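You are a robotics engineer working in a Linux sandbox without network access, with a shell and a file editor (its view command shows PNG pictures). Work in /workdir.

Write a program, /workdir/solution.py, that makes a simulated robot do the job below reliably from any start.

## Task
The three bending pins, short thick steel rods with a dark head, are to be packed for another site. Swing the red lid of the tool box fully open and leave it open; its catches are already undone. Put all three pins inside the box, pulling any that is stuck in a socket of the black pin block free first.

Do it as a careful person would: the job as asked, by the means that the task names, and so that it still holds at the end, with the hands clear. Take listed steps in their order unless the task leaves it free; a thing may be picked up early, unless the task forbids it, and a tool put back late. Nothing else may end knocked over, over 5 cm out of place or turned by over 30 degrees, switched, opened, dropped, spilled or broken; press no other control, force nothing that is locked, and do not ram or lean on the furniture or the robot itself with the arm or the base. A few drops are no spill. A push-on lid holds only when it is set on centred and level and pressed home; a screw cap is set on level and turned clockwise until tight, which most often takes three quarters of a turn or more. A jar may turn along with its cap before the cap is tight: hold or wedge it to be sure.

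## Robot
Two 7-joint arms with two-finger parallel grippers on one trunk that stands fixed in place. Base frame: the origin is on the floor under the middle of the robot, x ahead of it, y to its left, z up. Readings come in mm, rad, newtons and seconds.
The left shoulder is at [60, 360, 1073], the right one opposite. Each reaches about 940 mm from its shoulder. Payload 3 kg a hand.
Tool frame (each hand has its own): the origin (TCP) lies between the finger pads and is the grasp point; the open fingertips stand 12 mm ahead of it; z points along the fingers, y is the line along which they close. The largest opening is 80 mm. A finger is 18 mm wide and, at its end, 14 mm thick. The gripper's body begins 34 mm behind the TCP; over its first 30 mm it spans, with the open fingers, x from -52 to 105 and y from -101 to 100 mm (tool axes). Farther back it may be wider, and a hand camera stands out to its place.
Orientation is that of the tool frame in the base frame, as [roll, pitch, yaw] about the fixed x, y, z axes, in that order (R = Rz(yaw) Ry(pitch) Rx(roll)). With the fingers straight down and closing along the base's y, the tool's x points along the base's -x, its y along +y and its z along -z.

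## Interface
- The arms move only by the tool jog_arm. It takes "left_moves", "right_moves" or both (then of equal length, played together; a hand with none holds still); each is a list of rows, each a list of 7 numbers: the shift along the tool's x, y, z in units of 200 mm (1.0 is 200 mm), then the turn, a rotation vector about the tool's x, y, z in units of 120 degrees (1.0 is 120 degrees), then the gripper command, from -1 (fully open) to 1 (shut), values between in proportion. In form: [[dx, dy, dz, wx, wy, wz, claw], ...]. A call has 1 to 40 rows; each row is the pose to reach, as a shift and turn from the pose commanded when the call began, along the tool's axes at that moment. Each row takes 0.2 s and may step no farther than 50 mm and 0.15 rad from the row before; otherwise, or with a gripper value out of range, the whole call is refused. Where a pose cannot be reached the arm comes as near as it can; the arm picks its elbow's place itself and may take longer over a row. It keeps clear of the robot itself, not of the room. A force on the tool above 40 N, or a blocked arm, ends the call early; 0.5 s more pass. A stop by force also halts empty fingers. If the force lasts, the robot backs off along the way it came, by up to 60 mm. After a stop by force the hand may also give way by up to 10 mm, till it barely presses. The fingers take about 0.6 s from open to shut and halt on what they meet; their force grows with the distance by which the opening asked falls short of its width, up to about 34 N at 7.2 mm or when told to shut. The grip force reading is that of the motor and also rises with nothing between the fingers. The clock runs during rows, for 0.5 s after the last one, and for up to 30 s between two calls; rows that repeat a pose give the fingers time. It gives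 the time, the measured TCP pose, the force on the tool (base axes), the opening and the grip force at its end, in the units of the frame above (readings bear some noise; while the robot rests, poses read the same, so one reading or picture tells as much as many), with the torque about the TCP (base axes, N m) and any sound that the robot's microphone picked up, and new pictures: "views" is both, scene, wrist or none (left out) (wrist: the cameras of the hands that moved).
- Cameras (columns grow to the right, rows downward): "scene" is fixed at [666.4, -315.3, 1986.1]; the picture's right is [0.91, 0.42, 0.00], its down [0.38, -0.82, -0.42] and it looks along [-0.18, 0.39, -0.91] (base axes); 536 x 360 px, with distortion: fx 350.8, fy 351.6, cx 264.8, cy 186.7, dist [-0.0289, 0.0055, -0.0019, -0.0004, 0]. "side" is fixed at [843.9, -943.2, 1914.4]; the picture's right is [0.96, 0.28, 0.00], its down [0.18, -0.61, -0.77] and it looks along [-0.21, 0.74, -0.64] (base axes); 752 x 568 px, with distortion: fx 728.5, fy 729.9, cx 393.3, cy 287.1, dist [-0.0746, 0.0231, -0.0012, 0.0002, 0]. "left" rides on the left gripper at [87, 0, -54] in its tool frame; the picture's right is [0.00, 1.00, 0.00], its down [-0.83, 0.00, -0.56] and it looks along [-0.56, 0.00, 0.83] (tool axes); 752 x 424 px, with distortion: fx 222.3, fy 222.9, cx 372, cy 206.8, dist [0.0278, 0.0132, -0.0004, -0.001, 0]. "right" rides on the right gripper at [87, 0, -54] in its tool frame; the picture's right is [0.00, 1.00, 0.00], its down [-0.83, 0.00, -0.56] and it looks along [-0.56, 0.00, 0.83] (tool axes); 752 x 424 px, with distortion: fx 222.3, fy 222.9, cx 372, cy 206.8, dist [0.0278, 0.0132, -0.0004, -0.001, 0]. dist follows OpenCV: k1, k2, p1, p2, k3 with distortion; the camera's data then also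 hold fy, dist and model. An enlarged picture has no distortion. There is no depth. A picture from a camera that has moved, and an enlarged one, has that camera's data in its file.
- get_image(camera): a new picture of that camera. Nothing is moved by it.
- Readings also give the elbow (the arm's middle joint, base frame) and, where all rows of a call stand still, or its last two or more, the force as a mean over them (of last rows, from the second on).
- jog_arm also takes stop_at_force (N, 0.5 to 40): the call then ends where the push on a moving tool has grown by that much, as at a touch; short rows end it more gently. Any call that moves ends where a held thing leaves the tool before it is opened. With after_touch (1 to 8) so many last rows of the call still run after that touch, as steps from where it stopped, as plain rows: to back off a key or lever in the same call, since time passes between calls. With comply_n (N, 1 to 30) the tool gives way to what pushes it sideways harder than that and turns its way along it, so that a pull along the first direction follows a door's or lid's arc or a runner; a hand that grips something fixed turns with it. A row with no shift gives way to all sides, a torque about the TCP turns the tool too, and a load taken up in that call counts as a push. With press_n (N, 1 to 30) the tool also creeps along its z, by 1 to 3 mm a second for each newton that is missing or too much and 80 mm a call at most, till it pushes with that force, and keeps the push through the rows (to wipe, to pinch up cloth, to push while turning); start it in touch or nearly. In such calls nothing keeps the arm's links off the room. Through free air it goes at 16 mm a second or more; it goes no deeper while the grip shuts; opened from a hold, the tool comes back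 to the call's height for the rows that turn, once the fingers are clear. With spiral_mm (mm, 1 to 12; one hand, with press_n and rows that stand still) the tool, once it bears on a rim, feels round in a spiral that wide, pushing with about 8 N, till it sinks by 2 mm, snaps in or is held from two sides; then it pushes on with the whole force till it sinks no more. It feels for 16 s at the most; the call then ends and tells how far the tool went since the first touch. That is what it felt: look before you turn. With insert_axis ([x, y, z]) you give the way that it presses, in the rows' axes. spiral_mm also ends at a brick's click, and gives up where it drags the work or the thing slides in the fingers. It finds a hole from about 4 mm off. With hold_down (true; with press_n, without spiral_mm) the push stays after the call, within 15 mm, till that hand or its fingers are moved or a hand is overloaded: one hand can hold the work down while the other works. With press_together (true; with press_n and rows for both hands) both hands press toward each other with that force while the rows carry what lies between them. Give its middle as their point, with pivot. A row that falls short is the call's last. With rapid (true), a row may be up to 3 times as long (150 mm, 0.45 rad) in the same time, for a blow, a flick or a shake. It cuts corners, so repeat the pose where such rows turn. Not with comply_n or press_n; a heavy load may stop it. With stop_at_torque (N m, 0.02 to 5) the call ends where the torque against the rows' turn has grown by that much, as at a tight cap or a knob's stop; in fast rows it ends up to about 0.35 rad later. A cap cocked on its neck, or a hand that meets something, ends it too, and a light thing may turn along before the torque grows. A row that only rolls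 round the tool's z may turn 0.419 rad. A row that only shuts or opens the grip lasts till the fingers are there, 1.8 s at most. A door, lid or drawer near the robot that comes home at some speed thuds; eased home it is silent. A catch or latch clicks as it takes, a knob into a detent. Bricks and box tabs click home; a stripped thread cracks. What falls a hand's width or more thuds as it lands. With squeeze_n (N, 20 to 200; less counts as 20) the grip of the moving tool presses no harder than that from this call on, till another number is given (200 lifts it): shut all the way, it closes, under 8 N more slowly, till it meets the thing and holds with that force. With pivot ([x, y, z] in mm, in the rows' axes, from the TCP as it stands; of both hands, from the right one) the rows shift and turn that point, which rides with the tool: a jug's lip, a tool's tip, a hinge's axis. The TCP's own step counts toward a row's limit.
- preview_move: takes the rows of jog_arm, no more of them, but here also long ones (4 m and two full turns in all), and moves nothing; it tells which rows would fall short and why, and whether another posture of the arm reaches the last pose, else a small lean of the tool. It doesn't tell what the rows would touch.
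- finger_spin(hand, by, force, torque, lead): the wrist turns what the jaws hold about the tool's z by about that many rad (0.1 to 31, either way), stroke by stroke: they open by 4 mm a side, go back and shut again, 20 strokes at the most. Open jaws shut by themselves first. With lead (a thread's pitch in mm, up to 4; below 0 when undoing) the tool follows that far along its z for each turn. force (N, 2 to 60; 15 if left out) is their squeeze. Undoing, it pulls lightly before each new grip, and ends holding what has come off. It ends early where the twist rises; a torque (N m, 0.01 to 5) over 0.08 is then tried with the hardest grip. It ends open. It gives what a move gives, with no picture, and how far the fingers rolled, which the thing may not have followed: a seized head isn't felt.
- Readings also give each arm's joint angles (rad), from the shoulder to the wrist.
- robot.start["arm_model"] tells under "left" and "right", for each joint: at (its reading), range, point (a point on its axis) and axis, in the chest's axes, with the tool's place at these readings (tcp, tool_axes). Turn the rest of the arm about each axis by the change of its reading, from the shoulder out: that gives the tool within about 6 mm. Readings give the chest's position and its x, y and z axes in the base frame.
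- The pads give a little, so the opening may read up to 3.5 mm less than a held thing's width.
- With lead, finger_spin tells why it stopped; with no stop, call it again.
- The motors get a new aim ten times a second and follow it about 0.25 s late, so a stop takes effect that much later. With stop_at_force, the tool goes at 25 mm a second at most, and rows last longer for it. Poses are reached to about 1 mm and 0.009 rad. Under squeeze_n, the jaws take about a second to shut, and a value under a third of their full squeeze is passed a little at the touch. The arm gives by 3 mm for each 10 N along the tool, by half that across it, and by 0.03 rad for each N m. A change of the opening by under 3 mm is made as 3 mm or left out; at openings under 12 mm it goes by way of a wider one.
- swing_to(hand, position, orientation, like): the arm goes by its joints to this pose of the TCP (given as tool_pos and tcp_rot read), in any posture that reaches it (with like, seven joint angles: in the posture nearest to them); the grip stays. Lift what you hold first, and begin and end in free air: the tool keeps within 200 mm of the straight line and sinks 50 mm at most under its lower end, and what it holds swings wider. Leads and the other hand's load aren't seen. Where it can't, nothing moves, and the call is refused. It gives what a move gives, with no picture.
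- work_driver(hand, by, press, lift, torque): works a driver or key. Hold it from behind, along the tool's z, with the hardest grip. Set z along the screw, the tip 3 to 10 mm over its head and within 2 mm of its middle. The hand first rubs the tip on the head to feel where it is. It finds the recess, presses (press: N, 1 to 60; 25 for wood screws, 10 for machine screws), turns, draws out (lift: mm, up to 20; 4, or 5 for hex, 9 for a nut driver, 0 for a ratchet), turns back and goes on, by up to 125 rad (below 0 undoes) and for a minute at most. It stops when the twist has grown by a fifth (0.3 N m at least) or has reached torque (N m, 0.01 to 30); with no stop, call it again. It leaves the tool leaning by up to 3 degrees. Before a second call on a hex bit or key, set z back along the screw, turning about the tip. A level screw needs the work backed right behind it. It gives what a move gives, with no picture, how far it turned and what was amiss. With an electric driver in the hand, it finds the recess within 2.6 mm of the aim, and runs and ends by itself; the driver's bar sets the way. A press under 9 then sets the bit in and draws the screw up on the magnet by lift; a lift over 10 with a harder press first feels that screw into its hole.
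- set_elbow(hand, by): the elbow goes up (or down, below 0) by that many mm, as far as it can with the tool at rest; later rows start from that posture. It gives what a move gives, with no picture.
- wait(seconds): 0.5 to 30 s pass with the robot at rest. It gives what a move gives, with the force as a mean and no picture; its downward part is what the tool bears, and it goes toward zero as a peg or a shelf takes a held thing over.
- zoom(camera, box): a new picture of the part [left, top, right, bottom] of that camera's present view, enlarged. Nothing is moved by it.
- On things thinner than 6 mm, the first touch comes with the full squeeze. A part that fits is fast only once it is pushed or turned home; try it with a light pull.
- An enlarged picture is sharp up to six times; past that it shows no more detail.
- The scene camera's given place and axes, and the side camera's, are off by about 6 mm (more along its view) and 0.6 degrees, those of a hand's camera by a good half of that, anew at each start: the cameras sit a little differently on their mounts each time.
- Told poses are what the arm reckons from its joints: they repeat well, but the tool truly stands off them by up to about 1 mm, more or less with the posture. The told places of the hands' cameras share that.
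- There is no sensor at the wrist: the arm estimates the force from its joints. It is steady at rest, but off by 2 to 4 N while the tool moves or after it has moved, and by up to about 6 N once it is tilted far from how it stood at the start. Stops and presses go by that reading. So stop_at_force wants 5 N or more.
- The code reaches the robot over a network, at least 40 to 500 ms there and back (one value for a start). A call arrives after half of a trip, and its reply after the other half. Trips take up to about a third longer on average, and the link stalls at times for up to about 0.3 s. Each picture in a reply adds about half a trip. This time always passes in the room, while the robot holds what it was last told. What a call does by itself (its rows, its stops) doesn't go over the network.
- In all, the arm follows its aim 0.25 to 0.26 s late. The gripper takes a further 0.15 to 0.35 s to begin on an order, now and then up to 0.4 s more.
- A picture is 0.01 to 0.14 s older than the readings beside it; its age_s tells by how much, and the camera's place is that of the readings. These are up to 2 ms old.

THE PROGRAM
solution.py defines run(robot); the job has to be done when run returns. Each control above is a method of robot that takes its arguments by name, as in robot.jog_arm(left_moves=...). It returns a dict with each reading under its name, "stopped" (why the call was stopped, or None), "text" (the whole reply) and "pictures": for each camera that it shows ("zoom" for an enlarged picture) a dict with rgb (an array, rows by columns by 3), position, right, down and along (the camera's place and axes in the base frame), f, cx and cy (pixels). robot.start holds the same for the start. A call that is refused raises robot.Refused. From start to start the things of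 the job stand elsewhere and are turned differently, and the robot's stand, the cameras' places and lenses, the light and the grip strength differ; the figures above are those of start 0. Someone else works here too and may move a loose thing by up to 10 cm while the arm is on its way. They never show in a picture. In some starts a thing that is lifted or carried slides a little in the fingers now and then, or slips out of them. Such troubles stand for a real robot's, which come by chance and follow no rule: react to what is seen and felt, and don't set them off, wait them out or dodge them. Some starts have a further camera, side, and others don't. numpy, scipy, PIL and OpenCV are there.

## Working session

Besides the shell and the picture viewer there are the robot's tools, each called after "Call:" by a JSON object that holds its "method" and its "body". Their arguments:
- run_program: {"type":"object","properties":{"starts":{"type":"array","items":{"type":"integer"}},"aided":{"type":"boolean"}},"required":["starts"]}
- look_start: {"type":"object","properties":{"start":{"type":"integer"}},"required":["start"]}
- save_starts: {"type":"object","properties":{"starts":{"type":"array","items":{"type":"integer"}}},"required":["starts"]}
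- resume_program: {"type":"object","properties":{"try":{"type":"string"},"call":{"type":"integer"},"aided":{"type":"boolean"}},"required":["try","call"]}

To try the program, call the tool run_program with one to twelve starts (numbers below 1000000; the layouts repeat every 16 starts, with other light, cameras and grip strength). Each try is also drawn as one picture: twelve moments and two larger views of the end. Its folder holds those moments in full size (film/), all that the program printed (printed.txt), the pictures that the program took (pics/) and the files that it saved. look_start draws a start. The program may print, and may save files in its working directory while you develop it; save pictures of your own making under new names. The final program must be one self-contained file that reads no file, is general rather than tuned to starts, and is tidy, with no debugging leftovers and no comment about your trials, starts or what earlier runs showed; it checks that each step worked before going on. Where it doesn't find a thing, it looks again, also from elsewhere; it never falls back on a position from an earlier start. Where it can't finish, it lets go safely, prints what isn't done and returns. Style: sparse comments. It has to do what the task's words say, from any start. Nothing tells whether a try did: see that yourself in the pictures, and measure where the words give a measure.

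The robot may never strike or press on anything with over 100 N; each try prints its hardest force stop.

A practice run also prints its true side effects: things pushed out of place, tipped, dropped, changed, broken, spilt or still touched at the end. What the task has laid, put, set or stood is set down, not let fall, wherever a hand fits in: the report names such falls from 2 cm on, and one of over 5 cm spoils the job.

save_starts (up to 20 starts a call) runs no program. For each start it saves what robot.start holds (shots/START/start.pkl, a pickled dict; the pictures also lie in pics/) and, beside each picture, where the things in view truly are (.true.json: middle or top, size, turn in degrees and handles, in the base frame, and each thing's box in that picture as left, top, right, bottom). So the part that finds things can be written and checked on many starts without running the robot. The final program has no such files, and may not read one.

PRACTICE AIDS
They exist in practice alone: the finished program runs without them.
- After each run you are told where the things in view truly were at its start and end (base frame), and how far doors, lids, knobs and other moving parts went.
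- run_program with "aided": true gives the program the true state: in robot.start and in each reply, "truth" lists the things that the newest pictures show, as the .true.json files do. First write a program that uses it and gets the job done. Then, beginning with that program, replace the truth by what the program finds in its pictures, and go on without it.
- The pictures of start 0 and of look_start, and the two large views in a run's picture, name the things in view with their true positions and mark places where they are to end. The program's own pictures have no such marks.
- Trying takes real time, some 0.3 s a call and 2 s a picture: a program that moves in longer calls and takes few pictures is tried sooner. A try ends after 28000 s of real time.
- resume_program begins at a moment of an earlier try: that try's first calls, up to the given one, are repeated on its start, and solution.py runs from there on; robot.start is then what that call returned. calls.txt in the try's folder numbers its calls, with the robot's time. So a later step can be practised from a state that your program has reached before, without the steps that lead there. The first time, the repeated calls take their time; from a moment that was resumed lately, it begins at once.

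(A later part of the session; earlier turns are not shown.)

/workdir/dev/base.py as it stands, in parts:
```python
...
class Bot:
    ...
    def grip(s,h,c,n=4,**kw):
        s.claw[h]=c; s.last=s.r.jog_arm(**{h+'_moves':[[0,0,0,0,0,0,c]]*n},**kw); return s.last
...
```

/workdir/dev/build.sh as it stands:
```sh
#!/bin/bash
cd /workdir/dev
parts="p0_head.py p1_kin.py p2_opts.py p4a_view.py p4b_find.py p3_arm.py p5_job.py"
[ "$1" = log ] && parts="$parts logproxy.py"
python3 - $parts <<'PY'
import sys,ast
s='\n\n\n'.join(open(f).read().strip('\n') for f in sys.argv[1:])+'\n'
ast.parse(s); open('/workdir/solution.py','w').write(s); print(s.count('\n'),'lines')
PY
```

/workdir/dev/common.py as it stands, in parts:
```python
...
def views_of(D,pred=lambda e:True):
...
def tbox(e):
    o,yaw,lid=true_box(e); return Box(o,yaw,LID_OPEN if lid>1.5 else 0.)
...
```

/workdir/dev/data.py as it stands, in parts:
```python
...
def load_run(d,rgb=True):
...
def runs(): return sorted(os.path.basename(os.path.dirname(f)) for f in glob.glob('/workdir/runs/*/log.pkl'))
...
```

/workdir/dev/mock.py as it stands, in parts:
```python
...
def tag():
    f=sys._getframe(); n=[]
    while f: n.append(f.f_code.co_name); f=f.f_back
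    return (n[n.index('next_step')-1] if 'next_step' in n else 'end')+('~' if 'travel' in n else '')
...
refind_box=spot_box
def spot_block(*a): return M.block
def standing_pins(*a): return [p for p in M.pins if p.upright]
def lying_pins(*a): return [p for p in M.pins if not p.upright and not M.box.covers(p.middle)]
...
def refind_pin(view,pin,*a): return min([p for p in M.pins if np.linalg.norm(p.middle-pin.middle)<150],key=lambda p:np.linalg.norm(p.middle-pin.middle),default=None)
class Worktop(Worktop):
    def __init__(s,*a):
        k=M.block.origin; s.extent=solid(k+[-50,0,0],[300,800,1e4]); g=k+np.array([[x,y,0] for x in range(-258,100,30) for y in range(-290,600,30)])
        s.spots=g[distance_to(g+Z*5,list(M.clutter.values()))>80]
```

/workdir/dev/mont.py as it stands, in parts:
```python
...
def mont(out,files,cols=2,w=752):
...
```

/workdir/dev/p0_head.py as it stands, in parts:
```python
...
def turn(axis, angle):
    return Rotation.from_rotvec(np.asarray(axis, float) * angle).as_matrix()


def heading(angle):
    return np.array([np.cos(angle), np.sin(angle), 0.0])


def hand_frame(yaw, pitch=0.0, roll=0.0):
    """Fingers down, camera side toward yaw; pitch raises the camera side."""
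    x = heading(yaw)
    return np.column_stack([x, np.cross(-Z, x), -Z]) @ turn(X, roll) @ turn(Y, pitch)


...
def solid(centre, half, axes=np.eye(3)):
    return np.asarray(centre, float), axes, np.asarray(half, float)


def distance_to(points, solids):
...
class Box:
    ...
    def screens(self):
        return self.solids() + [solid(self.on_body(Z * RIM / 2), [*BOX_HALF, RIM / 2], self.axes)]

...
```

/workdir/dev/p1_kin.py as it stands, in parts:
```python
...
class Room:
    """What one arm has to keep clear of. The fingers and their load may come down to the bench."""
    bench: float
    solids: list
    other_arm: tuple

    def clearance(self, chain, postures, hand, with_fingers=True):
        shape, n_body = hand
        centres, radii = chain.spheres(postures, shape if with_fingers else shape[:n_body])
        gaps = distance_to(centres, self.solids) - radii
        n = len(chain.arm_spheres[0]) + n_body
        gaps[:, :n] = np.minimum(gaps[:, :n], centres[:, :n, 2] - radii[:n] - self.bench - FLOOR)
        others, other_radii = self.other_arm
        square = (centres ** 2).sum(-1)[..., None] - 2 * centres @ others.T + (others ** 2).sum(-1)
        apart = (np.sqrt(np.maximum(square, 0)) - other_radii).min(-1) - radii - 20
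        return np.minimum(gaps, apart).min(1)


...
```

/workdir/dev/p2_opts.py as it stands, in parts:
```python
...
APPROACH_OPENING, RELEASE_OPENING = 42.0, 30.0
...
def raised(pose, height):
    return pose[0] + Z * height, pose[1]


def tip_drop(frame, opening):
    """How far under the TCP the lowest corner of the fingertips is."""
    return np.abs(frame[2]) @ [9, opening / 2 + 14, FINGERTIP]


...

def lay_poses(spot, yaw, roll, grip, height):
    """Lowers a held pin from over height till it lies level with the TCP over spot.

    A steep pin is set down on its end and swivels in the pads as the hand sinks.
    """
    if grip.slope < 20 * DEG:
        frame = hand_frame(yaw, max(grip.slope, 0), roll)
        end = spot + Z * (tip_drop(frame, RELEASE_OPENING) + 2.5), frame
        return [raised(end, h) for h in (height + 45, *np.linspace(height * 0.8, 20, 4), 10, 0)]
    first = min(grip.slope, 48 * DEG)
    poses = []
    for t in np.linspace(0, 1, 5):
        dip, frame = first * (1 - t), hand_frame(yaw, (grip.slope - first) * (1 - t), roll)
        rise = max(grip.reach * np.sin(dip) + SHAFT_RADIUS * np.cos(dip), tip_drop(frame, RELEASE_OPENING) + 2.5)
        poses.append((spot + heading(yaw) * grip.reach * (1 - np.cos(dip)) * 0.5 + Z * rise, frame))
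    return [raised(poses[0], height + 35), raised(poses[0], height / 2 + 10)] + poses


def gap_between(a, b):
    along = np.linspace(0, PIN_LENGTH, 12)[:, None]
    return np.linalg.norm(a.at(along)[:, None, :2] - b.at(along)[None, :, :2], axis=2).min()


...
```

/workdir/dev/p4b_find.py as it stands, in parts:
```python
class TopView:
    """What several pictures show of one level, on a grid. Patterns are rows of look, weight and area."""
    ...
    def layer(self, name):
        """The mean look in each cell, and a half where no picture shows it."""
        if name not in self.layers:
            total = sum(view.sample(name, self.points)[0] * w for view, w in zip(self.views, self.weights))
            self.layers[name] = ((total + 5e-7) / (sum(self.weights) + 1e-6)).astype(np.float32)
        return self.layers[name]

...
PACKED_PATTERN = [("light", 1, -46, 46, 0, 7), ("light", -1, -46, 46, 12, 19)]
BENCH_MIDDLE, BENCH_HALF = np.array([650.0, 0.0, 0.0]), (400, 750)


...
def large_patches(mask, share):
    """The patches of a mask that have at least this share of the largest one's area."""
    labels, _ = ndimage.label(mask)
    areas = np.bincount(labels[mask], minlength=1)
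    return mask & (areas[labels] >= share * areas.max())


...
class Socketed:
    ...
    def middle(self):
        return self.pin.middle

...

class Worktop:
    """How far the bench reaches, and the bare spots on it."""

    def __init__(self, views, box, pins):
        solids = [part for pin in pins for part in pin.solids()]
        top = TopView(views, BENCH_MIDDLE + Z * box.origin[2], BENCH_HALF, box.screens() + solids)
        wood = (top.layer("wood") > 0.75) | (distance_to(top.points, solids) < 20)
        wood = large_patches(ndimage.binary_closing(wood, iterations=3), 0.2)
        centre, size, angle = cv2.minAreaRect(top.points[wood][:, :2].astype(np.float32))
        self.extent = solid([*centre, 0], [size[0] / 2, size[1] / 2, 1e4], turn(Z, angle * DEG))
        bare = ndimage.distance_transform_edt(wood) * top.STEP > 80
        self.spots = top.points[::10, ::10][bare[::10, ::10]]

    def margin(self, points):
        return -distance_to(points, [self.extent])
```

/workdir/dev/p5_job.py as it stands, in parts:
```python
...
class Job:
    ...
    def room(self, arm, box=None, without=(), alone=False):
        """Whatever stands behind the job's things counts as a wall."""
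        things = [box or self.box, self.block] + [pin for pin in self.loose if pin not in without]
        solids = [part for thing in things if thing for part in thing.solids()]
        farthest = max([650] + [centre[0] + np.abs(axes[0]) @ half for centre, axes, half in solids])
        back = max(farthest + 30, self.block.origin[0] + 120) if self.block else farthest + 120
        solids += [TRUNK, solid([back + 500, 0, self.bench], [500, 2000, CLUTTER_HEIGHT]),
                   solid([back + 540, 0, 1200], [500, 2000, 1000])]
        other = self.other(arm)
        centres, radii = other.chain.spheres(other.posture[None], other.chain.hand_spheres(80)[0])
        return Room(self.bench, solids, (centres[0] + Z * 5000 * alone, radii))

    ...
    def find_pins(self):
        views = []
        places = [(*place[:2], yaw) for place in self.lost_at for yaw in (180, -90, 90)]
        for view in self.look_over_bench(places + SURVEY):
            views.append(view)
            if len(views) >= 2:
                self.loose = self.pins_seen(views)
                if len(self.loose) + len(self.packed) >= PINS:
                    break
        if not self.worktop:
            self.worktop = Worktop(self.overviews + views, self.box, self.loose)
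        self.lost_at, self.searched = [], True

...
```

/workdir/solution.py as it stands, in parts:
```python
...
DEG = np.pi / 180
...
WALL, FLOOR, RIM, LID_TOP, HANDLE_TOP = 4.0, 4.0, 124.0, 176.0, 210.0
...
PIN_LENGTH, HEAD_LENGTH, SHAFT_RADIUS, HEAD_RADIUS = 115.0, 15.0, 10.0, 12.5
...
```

```bash
cd /workdir/dev; python3 - <<'E'
def sub(f,a,b,n=1):
    s=open(f).read(); assert s.count(a)>=1,(f,a); open(f,'w').write(s.replace(a,b) if n==0 else s.replace(a,b,n))
s=open('p2_opts.py').read()
a=s.index('def lay_poses'); b=s.index('def gap_between')
s=s[:a]+'''def lay_poses(spot, yaw, roll, grip, height):
    """Lowers a held pin from over height till it lies level with the TCP over spot.

    A sloping pin is set down on its end and swivels in the pads as the hand sinks.
    """
    first = np.clip(grip.slope, 0, 48 * DEG)
    poses = []
    for t in np.linspace(1, 0, 5):
        dip, frame = first * t, hand_frame(yaw, max(grip.slope - first, 0) * t, roll)
        rise = max(grip.reach * np.sin(dip) + SHAFT_RADIUS * np.cos(dip),
                   tip_drop(frame, RELEASE_OPENING) + 2.5 + 25 * t)
        poses.append((spot + heading(yaw) * grip.reach * (1 - np.cos(dip)) * 0.5 + Z * rise, frame))
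    return [raised(poses[0], height + 35), raised(poses[0], height / 2 + 10)] + poses


'''+s[b:]
open('p2_opts.py','w').write(s)
s=open('p4b_find.py').read()
a=s.index('class Worktop')
s=s[:a]+'''class Worktop:
    """How far the bench reaches, its bare spots, and the other things that lie on it."""

    def __init__(self, views, box, things):
        solids = [part for thing in things if thing for part in thing.solids()]
        top = TopView(views, BENCH_MIDDLE + Z * box.origin[2], BENCH_HALF, box.screens() + solids)
        wood = (top.layer("wood") > 0.75) | (distance_to(top.points, solids) < 20)
        wood = large_patches(ndimage.binary_closing(wood, iterations=3), 0.2)
        centre, size, angle = cv2.minAreaRect(top.points[wood][:, :2].astype(np.float32))
        self.extent = solid([*centre, 0], [size[0] / 2, size[1] / 2, 1e4], turn(Z, angle * DEG))
        bare = ndimage.distance_transform_edt(wood) * top.STEP > 75
        self.spots = top.points[::10, ::10][bare[::10, ::10]]
        clutter = ~wood & top.known & (self.margin(top.points) > 15) & (distance_to(top.points, box.screens()) > 30)
        self.corner, self.to_clutter = top.points[0, 0], ndimage.distance_transform_edt(~clutter) * top.STEP

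    def margin(self, points):
        return -distance_to(points, [self.extent])

    def clearance(self, points):
        x, y, z = np.moveaxis(points - self.corner, -1, 0)
        beside = ndimage.map_coordinates(self.to_clutter, np.array([x, y]) / TopView.STEP, order=0, mode="nearest")
        return np.hypot(beside, np.maximum(z - LOW_CLUTTER, 0))
'''
s=s.replace("BENCH_MIDDLE, BENCH_HALF = np.array([650.0, 0.0, 0.0]), (400, 750)","BENCH_MIDDLE, BENCH_HALF = np.array([650.0, 0.0, 0.0]), (400, 750)\nLOW_CLUTTER = 40.0")
open('p4b_find.py','w').write(s)
sub('p1_kin.py','''    other_arm: tuple
''','''    other_arm: tuple
    worktop: object
''')
sub('p1_kin.py','''        gaps[:, :n] = np.minimum(gaps[:, :n], centres[:, :n, 2] - radii[:n] - self.bench - FLOOR)
''','''        over = centres[:, :n, 2] - self.bench - FLOOR
        if self.worktop:
            over = np.minimum(over, self.worktop.clearance(centres[:, :n]))
        gaps[:, :n] = np.minimum(gaps[:, :n], over - radii[:n])
''')
sub('p5_job.py','Z * 5000 * alone, radii))','Z * 5000 * alone, radii), self.worktop)')
sub('p5_job.py','Worktop(self.overviews + views, self.box, self.loose)','Worktop(self.overviews + views, self.box, self.loose + [self.block])')
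s=open('mock.py').read()
s=s.replace("while f: n.append(f.f_code.co_name); f=f.f_back","while f: n+=[f.f_code.co_name]*(f.f_code.co_name!='g'); f=f.f_back")
s=s.replace(">80]\n",">75]\n")
s+='''        x,y=np.meshgrid(np.arange(250,1051,3.),np.arange(-750,751,3.),indexing='ij'); P=np.stack([x,y,0*x+905],-1); s.corner=P[0,0]-Z*5
        s.to_clutter=np.maximum(distance_to(P,list(M.clutter.values())),0)
'''
open('mock.py','w').write(s)
E
cat > t_wt.py <<'E'
exec(open('/workdir/dev/common.py').read())
ims=[]
for r in (sys.argv[1:] or [x for x in runs() if x>='009']):
    D=views_of([e for e in load_run(r) if e['i']<20])
    S=[e for e in D if 'look_over' in e['tag']][:2]; V=[e['view'] for e in S]; V2=[e['view'] for e in D if e['i']<=S[-1]['i']]
    b=refind_box(V2[2],tbox(S[0])); blk=spot_block(V,b); st=standing_pins(V,b,blk)
    ly=lying_pins(V,b.screens()+blk.solids()+sum([p.solids() for p in st],[]),BENCH_MIDDLE+Z*911,BENCH_HALF)
    W=Worktop(V2,b,st+ly+[blk]); top=TopView(V2,BENCH_MIDDLE+Z*900,BENCH_HALF,b.screens())
    im=cv2.cvtColor((top.layer('wood')*255).astype(np.uint8),cv2.COLOR_GRAY2BGR); im[W.to_clutter==0]=(255,80,0); im[np.abs(W.margin(top.points))<3]=(0,0,255)
    for p in W.spots: cv2.circle(im,(int((p[1]+750)/3),int((p[0]-250)/3)),2,(0,160,0),-1)
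    ims.append(im[::-1,::-1].copy())
    print(r,'block',blk.origin.round(),len(st),[p.middle.round() for p in ly],'spots',len(W.spots))
mont('/workdir/view/m_c.png',ims[:8],2,750)
E
python3 mockrun.py 3 6 8 10 13 14 > /tmp/a.txt 2>&1 & python3 t_wt.py; wait; cat /tmp/a.txt
```

```text
009_start208 block [795. -84. 900.] 2 [array([ 617., -220.,  911.])] spots 161
009_start209 block [ 698. -130.  900.] 2 [array([ 519., -267.,  911.]), array([ 941., -343.,  911.])] spots 149
009_start210 block [ 696. -131.  900.] 2 [array([ 518., -267.,  911.])] spots 172
009_start211 block [ 748. -130.  900.] 2 [array([ 570., -266.,  911.])] spots 174
009_start212 block [694. -82. 900.] 2 [array([ 516., -218.,  911.])] spots 141
009_start213 block [ 747. -181.  900.] 2 [array([ 569., -318.,  911.])] spots 157
009_start214 block [ 749. -179.  900.] 2 [array([ 570., -317.,  911.])] spots 198
009_start215 block [ 747. -179.  900.] 2 [array([ 570., -317.,  911.])] spots 150
3 3 279s cpu27 lidl[30 30  1]g14 |l(-12,64)g14 box(76)g12 |r(65,87)g14 relay(550,-210)g14 |l(-12,64)g14 box(20)g12 |r(65,87)g14 relay(550,-210)g14 |l(-12,64)g14 box(-28)g12 #  edge79(0.00) top438
6 3 292s cpu27 lidl[30 15  1]g14 |l(30,64)g13 box(78)g14 |r(65,87)g14 relay(550,-200)g14 |l(0,55)g14 box(12)g12 |r(65,87)g14 relay(550,-200)g14 |l(-12,64)g14 box(-36)g12 #  edge105(0.00) top440
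8 3 240s cpu24 lidl[40  0 -1]g14 |r(65,87)g14 box(68)g10 |l(-12,55)g14 box(20)g12 |r(65,87)g14 relay(580,-180)g14 |l(15,64)g14 box(-28)g11 # vice10@open_lid edge105(0.00) top495
10 3 196s cpu21 lidl[40  0 -1]g14 |r(65,87)g14 box(66)g12 |l(-12,55)g14 box(-4)g12 |l(45,87)g10 box(-70)g8 # vice-2@open_lid jaws18@open_lid edge102(0.00) top480
13 3 269s cpu23 lidl[30 45  1]g14 |r(0,64)g14 box(76)g12 |r(65,87)g14 relay(540,-210)g14 |r(0,64)g14 box(28)g12 |r(65,87)g14 relay(570,-240)g14 |r(0,64)g14 box(-20)g12 # dish19@pick edge90(0.00) top426
14 3 202s cpu25 lidl[30 30  1]g14 |l(55,87)g14 box(76)g11 |l(55,87)g14 box(28)g11 |l(-12,64)g14 box(-28)g12 # vice29@open_lid edge88(0.00) top438
```

View /workdir/view/m_c.png

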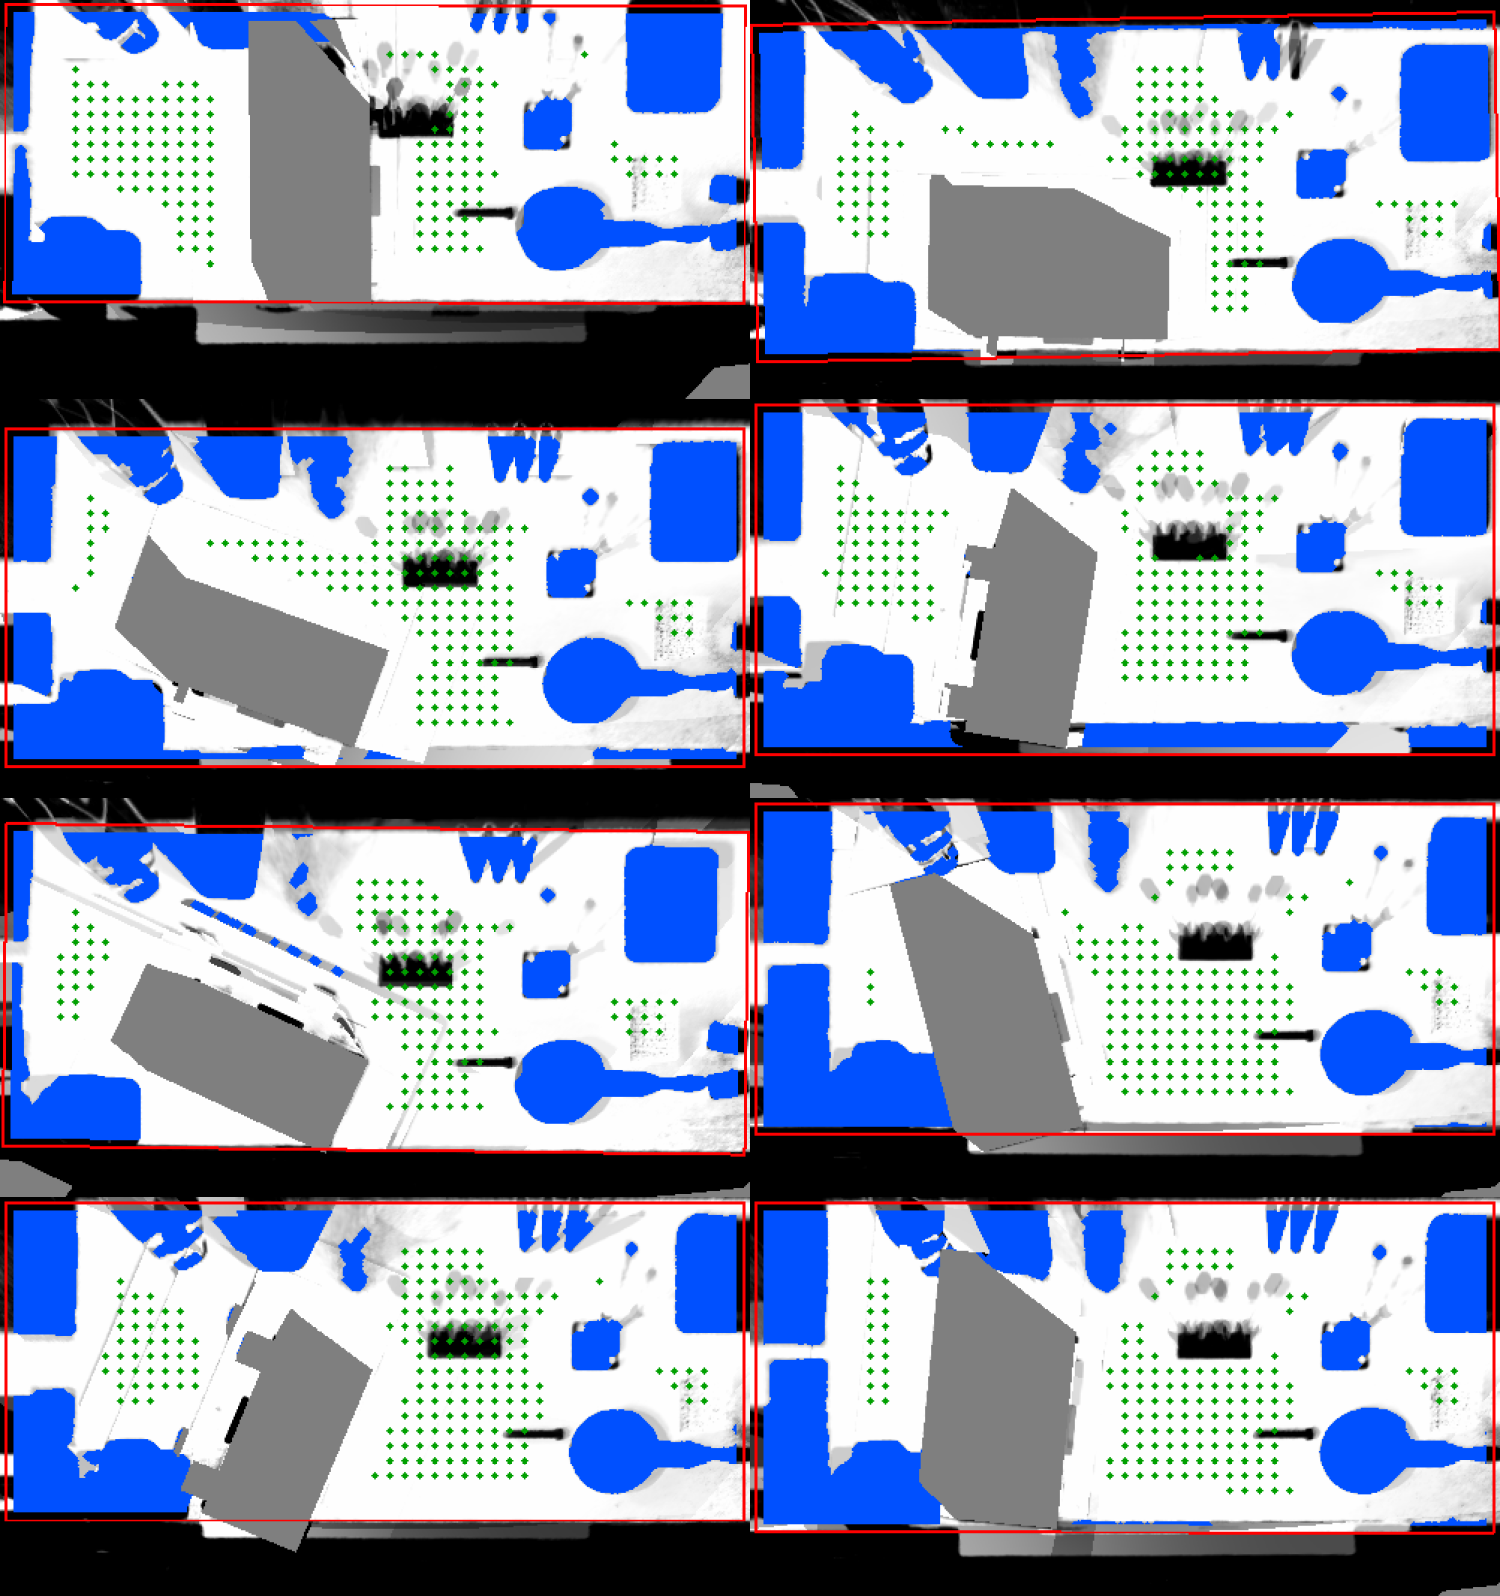

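```bash
cd /workdir/dev; python3 - <<'E'
def sub(f,a,b,n=1):
    s=open(f).read(); assert s.count(a)>=1,(f,a); open(f,'w').write(s.replace(a,b) if n==0 else s.replace(a,b,n))
sub('p4b_find.py','''        centre, size, angle = cv2.minAreaRect(top.points[wood][:, :2].astype(np.float32))
''','''        broad = ndimage.binary_opening(wood, np.ones((3, 3)), iterations=8)
        centre, size, angle = cv2.minAreaRect(top.points[broad][:, :2].astype(np.float32))
''')
sub('t_wt.py',"'spots',len(W.spots))","'spots',len(W.spots),'edge',(blk.origin[0]-[W.margin(np.array([450.,y,900]))*-1+450 for y in(-200,200)]).round())")
E
python3 t_wt.py; ./build.sh log
```

```text
009_start208 block [795. -84. 900.] 2 [array([ 617., -220.,  911.])] spots 161 edge [350. 350.]
009_start209 block [ 698. -130.  900.] 2 [array([ 519., -267.,  911.]), array([ 941., -343.,  911.])] spots 149 edge [349. 349.]
009_start210 block [ 696. -131.  900.] 2 [array([ 518., -267.,  911.])] spots 172 edge [382. 384.]
009_start211 block [ 748. -130.  900.] 2 [array([ 570., -266.,  911.])] spots 174 edge [408. 408.]
009_start212 block [694. -82. 900.] 2 [array([ 516., -218.,  911.])] spots 141 edge [351. 351.]
009_start213 block [ 747. -181.  900.] 2 [array([ 569., -318.,  911.])] spots 157 edge [371. 371.]
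009_start214 block [ 749. -179.  900.] 2 [array([ 570., -317.,  911.])] spots 198 edge [349. 349.]
009_start215 block [ 747. -179.  900.] 2 [array([ 570., -317.,  911.])] spots 150 edge [371. 373.]
1543 lines
```

```bash
cd /workdir/dev; python3 - <<'E'
def sub(f,a,b,n=1):
    s=open(f).read(); assert s.count(a)>=1,(f,a); open(f,'w').write(s.replace(a,b) if n==0 else s.replace(a,b,n))
sub('p4b_find.py','''        broad = ndimage.binary_opening(wood, np.ones((3, 3)), iterations=8)
        centre, size, angle = cv2.minAreaRect(top.points[broad][:, :2].astype(np.float32))
        self.extent = solid([*centre, 0], [size[0] / 2, size[1] / 2, 1e4], turn(Z, angle * DEG))
        bare = ndimage.distance_transform_edt(wood) * top.STEP > 75
''','''        self.edge = np.median(top.points[wood.argmax(0), 0, 0][wood.any(0)])
        bare = (ndimage.distance_transform_edt(wood) * top.STEP > 75) & (self.margin(top.points) > 90)
''')
sub('p4b_find.py','''        return -distance_to(points, [self.extent])
''','''        return points[..., 0] - self.edge
''')
sub('p4b_find.py','How far the bench reaches, its bare','The front edge of the bench, its bare')
sub('mock.py',"s.extent=solid(k+[-50,0,0],[300,800,1e4])","s.edge=k[0]-348")
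E
python3 t_wt.py; ./build.sh log
```

```text
009_start208 block [795. -84. 900.] 2 [array([ 617., -220.,  911.])] spots 160 edge [347. 347.]
009_start209 block [ 698. -130.  900.] 2 [array([ 519., -267.,  911.]), array([ 941., -343.,  911.])] spots 146 edge [349. 349.]
009_start210 block [ 696. -131.  900.] 2 [array([ 518., -267.,  911.])] spots 159 edge [350. 350.]
009_start211 block [ 748. -130.  900.] 2 [array([ 570., -266.,  911.])] spots 165 edge [348. 348.]
009_start212 block [694. -82. 900.] 2 [array([ 516., -218.,  911.])] spots 134 edge [344. 344.]
009_start213 block [ 747. -181.  900.] 2 [array([ 569., -318.,  911.])] spots 145 edge [353. 353.]
009_start214 block [ 749. -179.  900.] 2 [array([ 570., -317.,  911.])] spots 187 edge [346. 346.]
009_start215 block [ 747. -179.  900.] 2 [array([ 570., -317.,  911.])] spots 133 edge [347. 347.]
1541 lines
```

Call:
{"method": "run_program", "body": {"starts": [216,217,218,219,220,221,222,223,215,211], "aided": true}}

```text
start 216: the program ran to its end; ended at 266 s after 121 calls; force stops 0; side effects: none; picture: runs/010_start216/film.png
truly, at the start (base frame, mm): tool box lid middle [591.0, 213.0, 1067.0], turned to -0.0 degrees (shut 0.0, open 105.0); bending pin middle [748.0, -180.0, 965.0], turned 0.0 degrees; tool box middle [592.0, 212.0, 963.0], turned -169.0 degrees; bending pin middle [748.0, -80.0, 965.0], turned 0.0 degrees; bending pin middle [570.0, -267.0, 910.0], turned 0.0 degrees
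truly, at the end (base frame, mm): tool box lid middle [625.0, 37.0, 1118.0], turned to 105.0 degrees (shut 0.0, open 105.0); bending pin middle [525.0, 194.0, 915.0], turned 13.0 degrees; tool box middle [591.0, 211.0, 963.0], turned -169.0 degrees; bending pin middle [620.0, 194.0, 915.0], turned 13.0 degrees; bending pin middle [575.0, 183.0, 914.0], turned 11.0 degrees; vice jaw middle [408.0, 510.0, 970.0], slid to -0.0 (shut 0.0, open 80.0); vice screw bar middle [333.0, 510.0, 946.0], turned to -0.0 degrees (shut 0.0, open 200.0)
truly, parts that move: tool box lid turns from 0 (shut) to 105 (open) degrees: -0 at the start, -0 to 105 on the way, 105 at the end; right tool box catch turns from 0 (shut) to 90 (open) degrees: 90 at the start, 90 to 90 on the way, 90 at the end; left tool box catch turns from 0 (shut) to 90 (open) degrees: 90 at the start, 90 to 90 on the way, 90 at the end; anti-spatter spray bottle trigger turns from 0 (shut) to 20 (open) degrees: -0 at the start, -0 to -0 on the way, -0 at the end; vice jaw slides from 0 (shut) to 80 (open) mm: -0 at the start, -0 to -0 on the way, -0 at the end; vice screw bar turns from 0 (shut) to 200 (open) degrees: -0 at the start, -0 to -0 on the way, -0 at the end
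Done: the lid is open and the pins are in the box

start 217: the program ran to its end; ended at 235 s after 94 calls; force stops 0; side effects: none; picture: runs/010_start217/film.png
truly, at the start (base frame, mm): tool box lid middle [556.0, 110.0, 1067.0], turned to -0.0 degrees (shut 0.0, open 105.0); bending pin middle [698.0, -230.0, 965.0], turned 0.0 degrees; tool box middle [557.0, 110.0, 963.0], turned -88.0 degrees; bending pin middle [698.0, -130.0, 965.0], turned 0.0 degrees; bending pin middle [520.0, -317.0, 910.0], turned 0.0 degrees; right tool box catch middle [430.0, -7.0, 986.0], turned to 90.0 degrees (shut 0.0, open 90.0)
truly, at the end (base frame, mm): tool box lid middle [735.0, 119.0, 1118.0], turned to 105.0 degrees (shut 0.0, open 105.0); bending pin middle [565.0, 37.0, 915.0], turned 95.0 degrees; tool box middle [558.0, 112.0, 963.0], turned -88.0 degrees; bending pin middle [562.0, 83.0, 915.0], turned 93.0 degrees; bending pin middle [538.0, 132.0, 914.0], turned 93.0 degrees; vice jaw middle [358.0, 460.0, 970.0], slid to -0.0 (shut 0.0, open 80.0); vice screw bar middle [283.0, 460.0, 946.0], turned to -0.0 degrees (shut 0.0, open 200.0)
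truly, parts that move: tool box lid turns from 0 (shut) to 105 (open) degrees: -0 at the start, -0 to 105 on the way, 105 at the end; right tool box catch turns from 0 (shut) to 90 (open) degrees: 90 at the start, 90 to 90 on the way, 90 at the end; left tool box catch turns from 0 (shut) to 90 (open) degrees: 90 at the start, 90 to 90 on the way, 90 at the end; vice jaw slides from 0 (shut) to 80 (open) mm: -0 at the start, -0 to -0 on the way, -0 at the end; vice screw bar turns from 0 (shut) to 200 (open) degrees: -0 at the start, -0 to -0 on the way, -0 at the end; anti-spatter spray bottle trigger turns from 0 (shut) to 20 (open) degrees: -0 at the start, -0 to -0 on the way, -0 at the end
Done: the lid is open and the pins are in the box

start 218: the program ran to its end; ended at 232 s after 99 calls; force stops 0; side effects: none; picture: runs/010_start218/film.png
truly, at the start (base frame, mm): tool box lid middle [577.0, 237.0, 1067.0], turned to -0.0 degrees (shut 0.0, open 105.0); bending pin middle [748.0, -180.0, 965.0], turned 0.0 degrees; tool box middle [577.0, 236.0, 963.0], turned -156.0 degrees; bending pin middle [748.0, -80.0, 965.0], turned 0.0 degrees; bending pin middle [570.0, -267.0, 910.0], turned 0.0 degrees
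truly, at the end (base frame, mm): tool box lid middle [646.0, 72.0, 1118.0], turned to 105.0 degrees (shut 0.0, open 105.0); bending pin middle [499.0, 191.0, 915.0], turned 26.0 degrees; tool box middle [572.0, 234.0, 963.0], turned -156.0 degrees; bending pin middle [542.0, 214.0, 914.0], turned 26.0 degrees; bending pin middle [589.0, 221.0, 915.0], turned 24.0 degrees; vice jaw middle [408.0, 510.0, 970.0], slid to -0.0 (shut 0.0, open 80.0); vice screw bar middle [333.0, 510.0, 946.0], turned to -0.0 degrees (shut 0.0, open 200.0); right tool box catch middle [416.0, 308.0, 986.0], turned to 90.0 degrees (shut 0.0, open 90.0)
truly, parts that move: tool box lid turns from 0 (shut) to 105 (open) degrees: -0 at the start, -0 to 105 on the way, 105 at the end; right tool box catch turns from 0 (shut) to 90 (open) degrees: 90 at the start, 90 to 90 on the way, 90 at the end; left tool box catch turns from 0 (shut) to 90 (open) degrees: 90 at the start, 90 to 90 on the way, 90 at the end; vice jaw slides from 0 (shut) to 80 (open) mm: -0 at the start, -0 to -0 on the way, -0 at the end; anti-spatter spray bottle trigger turns from 0 (shut) to 20 (open) degrees: -0 at the start, -0 to -0 on the way, -0 at the end; vice screw bar turns from 0 (shut) to 200 (open) degrees: -0 at the start, -0 to -0 on the way, -0 at the end
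Done: the lid is open and the pins are in the box

start 219: the program ran to its end; ended at 255 s after 119 calls; force stops 0; side effects: none; picture: runs/010_start219/film.png
truly, at the start (base frame, mm): tool box lid middle [508.0, 107.0, 1067.0], turned to -0.0 degrees (shut 0.0, open 105.0); bending pin middle [748.0, -230.0, 965.0], turned 0.0 degrees; tool box middle [509.0, 107.0, 963.0], turned -88.0 degrees; bending pin middle [748.0, -130.0, 965.0], turned 0.0 degrees; bending pin middle [570.0, -317.0, 910.0], turned 0.0 degrees; left tool box catch middle [374.0, 215.0, 986.0], turned to 90.0 degrees (shut 0.0, open 90.0)
truly, at the end (base frame, mm): tool box lid middle [687.0, 113.0, 1118.0], turned to 105.0 degrees (shut 0.0, open 105.0); bending pin middle [519.0, 30.0, 915.0], turned 92.0 degrees; tool box middle [510.0, 108.0, 963.0], turned -88.0 degrees; bending pin middle [518.0, 75.0, 915.0], turned 91.0 degrees; bending pin middle [493.0, 126.0, 915.0], turned 91.0 degrees; vice jaw middle [408.0, 460.0, 970.0], slid to -0.0 (shut 0.0, open 80.0); vice screw bar middle [333.0, 460.0, 946.0], turned to -0.0 degrees (shut 0.0, open 200.0)
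truly, parts that move: tool box lid turns from 0 (shut) to 105 (open) degrees: -0 at the start, -0 to 105 on the way, 105 at the end; left tool box catch turns from 0 (shut) to 90 (open) degrees: 90 at the start, 90 to 90 on the way, 90 at the end; right tool box catch turns from 0 (shut) to 90 (open) degrees: 90 at the start, 90 to 90 on the way, 90 at the end; vice jaw slides from 0 (shut) to 80 (open) mm: -0 at the start, -0 to -0 on the way, -0 at the end; vice screw bar turns from 0 (shut) to 200 (open) degrees: -0 at the start, -0 to -0 on the way, -0 at the end; left workbench drawer slides from 0 (shut) to 415 (open) mm: 0 at the start, 0 to 0 on the way, 0 at the end; anti-spatter spray bottle trigger turns from 0 (shut) to 20 (open) degrees: -0 at the start, -0 to -0 on the way, -0 at the end
Trouble: the pin slipped out of the fingers
Done: the lid is open and the pins are in the box

start 220: the program ran to its end; ended at 211 s after 93 calls; force stops 0; side effects: none; picture: runs/010_start220/film.png
truly, at the start (base frame, mm): tool box lid middle [628.0, 306.0, 1067.0], turned to -0.0 degrees (shut 0.0, open 105.0); bending pin middle [748.0, -180.0, 965.0], turned 0.0 degrees; tool box middle [629.0, 306.0, 963.0], turned -100.0 degrees; bending pin middle [748.0, -80.0, 965.0], turned 0.0 degrees; bending pin middle [570.0, -267.0, 910.0], turned 0.0 degrees; right tool box catch middle [481.0, 218.0, 986.0], turned to 90.0 degrees (shut 0.0, open 90.0)
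truly, at the end (base frame, mm): tool box lid middle [805.0, 278.0, 1118.0], turned to 105.0 degrees (shut 0.0, open 105.0); bending pin middle [624.0, 285.0, 915.0], turned 79.0 degrees; tool box middle [630.0, 308.0, 963.0], turned -100.0 degrees; bending pin middle [618.0, 234.0, 915.0], turned -101.0 degrees; bending pin middle [655.0, 325.0, 914.0], turned 81.0 degrees; vice jaw middle [408.0, 510.0, 970.0], slid to -0.0 (shut 0.0, open 80.0); vice screw bar middle [333.0, 510.0, 946.0], turned to -0.0 degrees (shut 0.0, open 200.0)
truly, parts that move: tool box lid turns from 0 (shut) to 105 (open) degrees: -0 at the start, -0 to 105 on the way, 105 at the end; right tool box catch turns from 0 (shut) to 90 (open) degrees: 90 at the start, 90 to 90 on the way, 90 at the end; left tool box catch turns from 0 (shut) to 90 (open) degrees: 90 at the start, 90 to 90 on the way, 90 at the end; anti-spatter spray bottle trigger turns from 0 (shut) to 20 (open) degrees: -0 at the start, -0 to -0 on the way, -0 at the end; vice jaw slides from 0 (shut) to 80 (open) mm: -0 at the start, -0 to -0 on the way, -0 at the end; vice screw bar turns from 0 (shut) to 200 (open) degrees: -0 at the start, -0 to -0 on the way, -0 at the end; left workbench drawer slides from 0 (shut) to 415 (open) mm: 0 at the start, 0 to 0 on the way, 0 at the end; right workbench drawer slides from 0 (shut) to 415 (open) mm: 0 at the start, 0 to 0 on the way, 0 at the end
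Done: the lid is open and the pins are in the box

start 221: the program ran to its end; ended at 284 s after 123 calls; force stops 0; side effects: none; picture: runs/010_start221/film.png
truly, at the start (base frame, mm): tool box lid middle [621.0, 146.0, 1067.0], turned to -0.0 degrees (shut 0.0, open 105.0); bending pin middle [798.0, -180.0, 965.0], turned 0.0 degrees; tool box middle [621.0, 145.0, 963.0], turned -177.0 degrees; bending pin middle [798.0, -80.0, 965.0], turned 0.0 degrees; bending pin middle [620.0, -267.0, 910.0], turned 0.0 degrees; right tool box catch middle [503.0, 271.0, 986.0], turned to 90.0 degrees (shut 0.0, open 90.0)
truly, at the end (base frame, mm): tool box lid middle [628.0, -34.0, 1118.0], turned to 105.0 degrees (shut 0.0, open 105.0); bending pin middle [565.0, 140.0, 914.0], turned 30.0 degrees; tool box middle [620.0, 144.0, 963.0], turned -177.0 degrees; bending pin middle [526.0, 136.0, 915.0], turned -157.0 degrees; bending pin middle [622.0, 162.0, 914.0], turned 4.0 degrees; vice screw bar middle [383.0, 510.0, 946.0], turned to -0.0 degrees (shut 0.0, open 200.0); vice jaw middle [458.0, 510.0, 970.0], slid to -0.0 (shut 0.0, open 80.0)
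truly, parts that move: tool box lid turns from 0 (shut) to 105 (open) degrees: -0 at the start, -0 to 105 on the way, 105 at the end; right tool box catch turns from 0 (shut) to 90 (open) degrees: 90 at the start, 90 to 90 on the way, 90 at the end; left tool box catch turns from 0 (shut) to 90 (open) degrees: 90 at the start, 90 to 90 on the way, 90 at the end; vice jaw slides from 0 (shut) to 80 (open) mm: -0 at the start, -0 to -0 on the way, -0 at the end; vice screw bar turns from 0 (shut) to 200 (open) degrees: -0 at the start, -0 to -0 on the way, -0 at the end; anti-spatter spray bottle trigger turns from 0 (shut) to 20 (open) degrees: -0 at the start, -0 to -0 on the way, -0 at the end; parts scale tare button slides from 0 (shut) to 2 (open) mm: -0 at the start, -0 to -0 on the way, -0 at the end
Trouble: the pin has been moved
Trouble: the pin met something on its way down
Trouble: the pin met something on its way down
Done: the lid is open and the pins are in the box

start 222: the program ran to its end; ended at 375 s after 160 calls; force stops 0; side effects: none; picture: runs/010_start222/film.png
truly, at the start (base frame, mm): tool box lid middle [572.0, 317.0, 1067.0], turned to -0.0 degrees (shut 0.0, open 105.0); bending pin middle [748.0, -180.0, 965.0], turned 0.0 degrees; tool box middle [572.0, 316.0, 963.0], turned -177.0 degrees; bending pin middle [748.0, -80.0, 965.0], turned 0.0 degrees; bending pin middle [570.0, -267.0, 910.0], turned 0.0 degrees; right tool box catch middle [453.0, 441.0, 986.0], turned to 90.0 degrees (shut 0.0, open 90.0)
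truly, at the end (base frame, mm): tool box lid middle [581.0, 138.0, 1118.0], turned to 105.0 degrees (shut 0.0, open 105.0); bending pin middle [575.0, 315.0, 915.0], turned 160.0 degrees; tool box middle [571.0, 315.0, 963.0], turned -177.0 degrees; bending pin middle [497.0, 309.0, 915.0], turned -180.0 degrees; bending pin middle [639.0, 339.0, 915.0], turned -179.0 degrees; right tool box catch middle [452.0, 441.0, 986.0], turned to 90.0 degrees (shut 0.0, open 90.0); vice jaw middle [408.0, 510.0, 970.0], slid to -0.0 (shut 0.0, open 80.0); vice screw bar middle [333.0, 510.0, 946.0], turned to -0.0 degrees (shut 0.0, open 200.0)
truly, parts that move: tool box lid turns from 0 (shut) to 105 (open) degrees: -0 at the start, -0 to 105 on the way, 105 at the end; right tool box catch turns from 0 (shut) to 90 (open) degrees: 90 at the start, 90 to 90 on the way, 90 at the end; left tool box catch turns from 0 (shut) to 90 (open) degrees: 90 at the start, 90 to 90 on the way, 90 at the end; vice jaw slides from 0 (shut) to 80 (open) mm: -0 at the start, -0 to -0 on the way, -0 at the end; anti-spatter spray bottle trigger turns from 0 (shut) to 20 (open) degrees: -0 at the start, -0 to -0 on the way, -0 at the end; vice screw bar turns from 0 (shut) to 200 (open) degrees: -0 at the start, -0 to -0 on the way, -0 at the end
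Trouble: the pin slipped out of the fingers
Trouble: the pin slipped out of the fingers
Done: the lid is open and the pins are in the box

start 223: the program ran to its end; ended at 227 s after 98 calls; force stops 0; side effects: none; picture: runs/010_start223/film.png
truly, at the start (base frame, mm): tool box lid middle [519.0, 95.0, 1067.0], turned to -0.0 degrees (shut 0.0, open 105.0); bending pin middle [748.0, -230.0, 965.0], turned 0.0 degrees; tool box middle [520.0, 95.0, 963.0], turned -95.0 degrees; bending pin middle [748.0, -130.0, 965.0], turned 0.0 degrees; bending pin middle [570.0, -317.0, 910.0], turned 0.0 degrees; left tool box catch middle [399.0, 218.0, 986.0], turned to 90.0 degrees (shut 0.0, open 90.0)
truly, at the end (base frame, mm): tool box lid middle [697.0, 80.0, 1118.0], turned to 105.0 degrees (shut 0.0, open 105.0); bending pin middle [515.0, 19.0, 915.0], turned 86.0 degrees; tool box middle [521.0, 96.0, 963.0], turned -95.0 degrees; bending pin middle [526.0, 122.0, 915.0], turned 85.0 degrees; bending pin middle [499.0, 78.0, 914.0], turned 85.0 degrees; vice jaw middle [408.0, 460.0, 970.0], slid to -0.0 (shut 0.0, open 80.0); vice screw bar middle [333.0, 460.0, 946.0], turned to -0.0 degrees (shut 0.0, open 200.0)
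truly, parts that move: tool box lid turns from 0 (shut) to 105 (open) degrees: -0 at the start, -0 to 105 on the way, 105 at the end; left tool box catch turns from 0 (shut) to 90 (open) degrees: 90 at the start, 90 to 90 on the way, 90 at the end; right tool box catch turns from 0 (shut) to 90 (open) degrees: 90 at the start, 90 to 90 on the way, 90 at the end; vice jaw slides from 0 (shut) to 80 (open) mm: -0 at the start, -0 to -0 on the way, -0 at the end; vice screw bar turns from 0 (shut) to 200 (open) degrees: -0 at the start, -0 to -0 on the way, -0 at the end; left workbench drawer slides from 0 (shut) to 415 (open) mm: 0 at the start, 0 to 0 on the way, 0 at the end; anti-spatter spray bottle trigger turns from 0 (shut) to 20 (open) degrees: -0 at the start, -0 to -0 on the way, -0 at the end; right workbench drawer slides from 0 (shut) to 415 (open) mm: 0 at the start, 0 to 0 on the way, 0 at the end
Done: the lid is open and the pins are in the box

start 215: the program ran to its end; ended at 301 s after 130 calls; force stops 0; side effects: none; picture: runs/010_start215/film.png
truly, at the start (base frame, mm): tool box lid middle [592.0, 217.0, 1067.0], turned to -0.0 degrees (shut 0.0, open 105.0); bending pin middle [748.0, -230.0, 965.0], turned 0.0 degrees; tool box middle [592.0, 218.0, 963.0], turned -6.0 degrees; bending pin middle [748.0, -130.0, 965.0], turned 0.0 degrees; bending pin middle [570.0, -317.0, 910.0], turned 0.0 degrees
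truly, at the end (base frame, mm): tool box lid middle [603.0, 371.0, 1118.0], turned to 105.0 degrees (shut 0.0, open 105.0); bending pin middle [524.0, 201.0, 915.0], turned 157.0 degrees; tool box middle [587.0, 194.0, 963.0], turned -5.0 degrees; bending pin middle [580.0, 195.0, 915.0], turned 155.0 degrees; bending pin middle [639.0, 167.0, 914.0], turned -5.0 degrees; vice jaw middle [408.0, 460.0, 970.0], slid to -0.0 (shut 0.0, open 80.0); vice screw bar middle [333.0, 460.0, 946.0], turned to 0.0 degrees (shut 0.0, open 200.0)
truly, parts that move: tool box lid turns from 0 (shut) to 105 (open) degrees: -0 at the start, -0 to 105 on the way, 105 at the end; left tool box catch turns from 0 (shut) to 90 (open) degrees: 90 at the start, 90 to 90 on the way, 90 at the end; right tool box catch turns from 0 (shut) to 90 (open) degrees: 90 at the start, 90 to 90 on the way, 90 at the end; anti-spatter spray bottle trigger turns from 0 (shut) to 20 (open) degrees: -0 at the start, -0 to -0 on the way, -0 at the end; vice jaw slides from 0 (shut) to 80 (open) mm: -0 at the start, -0 to -0 on the way, -0 at the end; vice screw bar turns from 0 (shut) to 200 (open) degrees: -0 at the start, -0 to -0 on the way, 0 at the end
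Trouble: the pin is not where it was
Done: the lid is open and the pins are in the box

start 211: the program ran to its end; ended at 148 s after 55 calls; force stops 0; side effects: none; picture: runs/010_start211/film.png
truly, at the start (base frame, mm): tool box lid middle [559.0, 191.0, 1067.0], turned to -0.0 degrees (shut 0.0, open 105.0); bending pin middle [748.0, -180.0, 965.0], turned 0.0 degrees; tool box middle [559.0, 190.0, 963.0], turned 171.0 degrees; bending pin middle [748.0, -80.0, 965.0], turned 0.0 degrees; bending pin middle [570.0, -267.0, 910.0], turned 0.0 degrees; right tool box catch middle [470.0, 338.0, 986.0], turned to 90.0 degrees (shut 0.0, open 90.0)
truly, at the end (base frame, mm): tool box lid middle [530.0, 14.0, 1118.0], turned to 105.0 degrees (shut 0.0, open 105.0); bending pin middle [748.0, -180.0, 965.0], turned 0.0 degrees; tool box middle [558.0, 189.0, 963.0], turned 171.0 degrees; bending pin middle [748.0, -80.0, 965.0], turned 0.0 degrees; bending pin middle [497.0, 223.0, 915.0], turned 170.0 degrees; vice jaw middle [408.0, 510.0, 970.0], slid to -0.0 (shut 0.0, open 80.0); vice screw bar middle [333.0, 510.0, 946.0], turned to -0.0 degrees (shut 0.0, open 200.0)
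truly, parts that move: tool box lid turns from 0 (shut) to 105 (open) degrees: -0 at the start, -0 to 105 on the way, 105 at the end; right tool box catch turns from 0 (shut) to 90 (open) degrees: 90 at the start, 90 to 90 on the way, 90 at the end; left tool box catch turns from 0 (shut) to 90 (open) degrees: 90 at the start, 90 to 90 on the way, 90 at the end; vice jaw slides from 0 (shut) to 80 (open) mm: -0 at the start, -0 to -0 on the way, -0 at the end; vice screw bar turns from 0 (shut) to 200 (open) degrees: -0 at the start, -0 to -0 on the way, -0 at the end; anti-spatter spray bottle trigger turns from 0 (shut) to 20 (open) degrees: -0 at the start, -0 to -0 on the way, -0 at the end
Trouble: no pin can be taken to the box
Trouble: no pin can be taken to the box
Trouble: no pin can be taken to the box
Trouble: no pin can be taken to the box
Trouble: no pin can be taken to the box
Trouble: no pin can be taken to the box
Trouble: no pin can be taken to the box
Trouble: no pin can be taken to the box
Trouble: no pin can be taken to the box
Trouble: no pin can be taken to the box
Trouble: no pin can be taken to the box
Trouble: no pin can be taken to the box
Trouble: no pin can be taken to the box
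Trouble: no pin can be taken to the box
Trouble: no pin can be taken to the box
Trouble: no pin can be taken to the box
Not done: only 1 of the 3 pins are in the box
```

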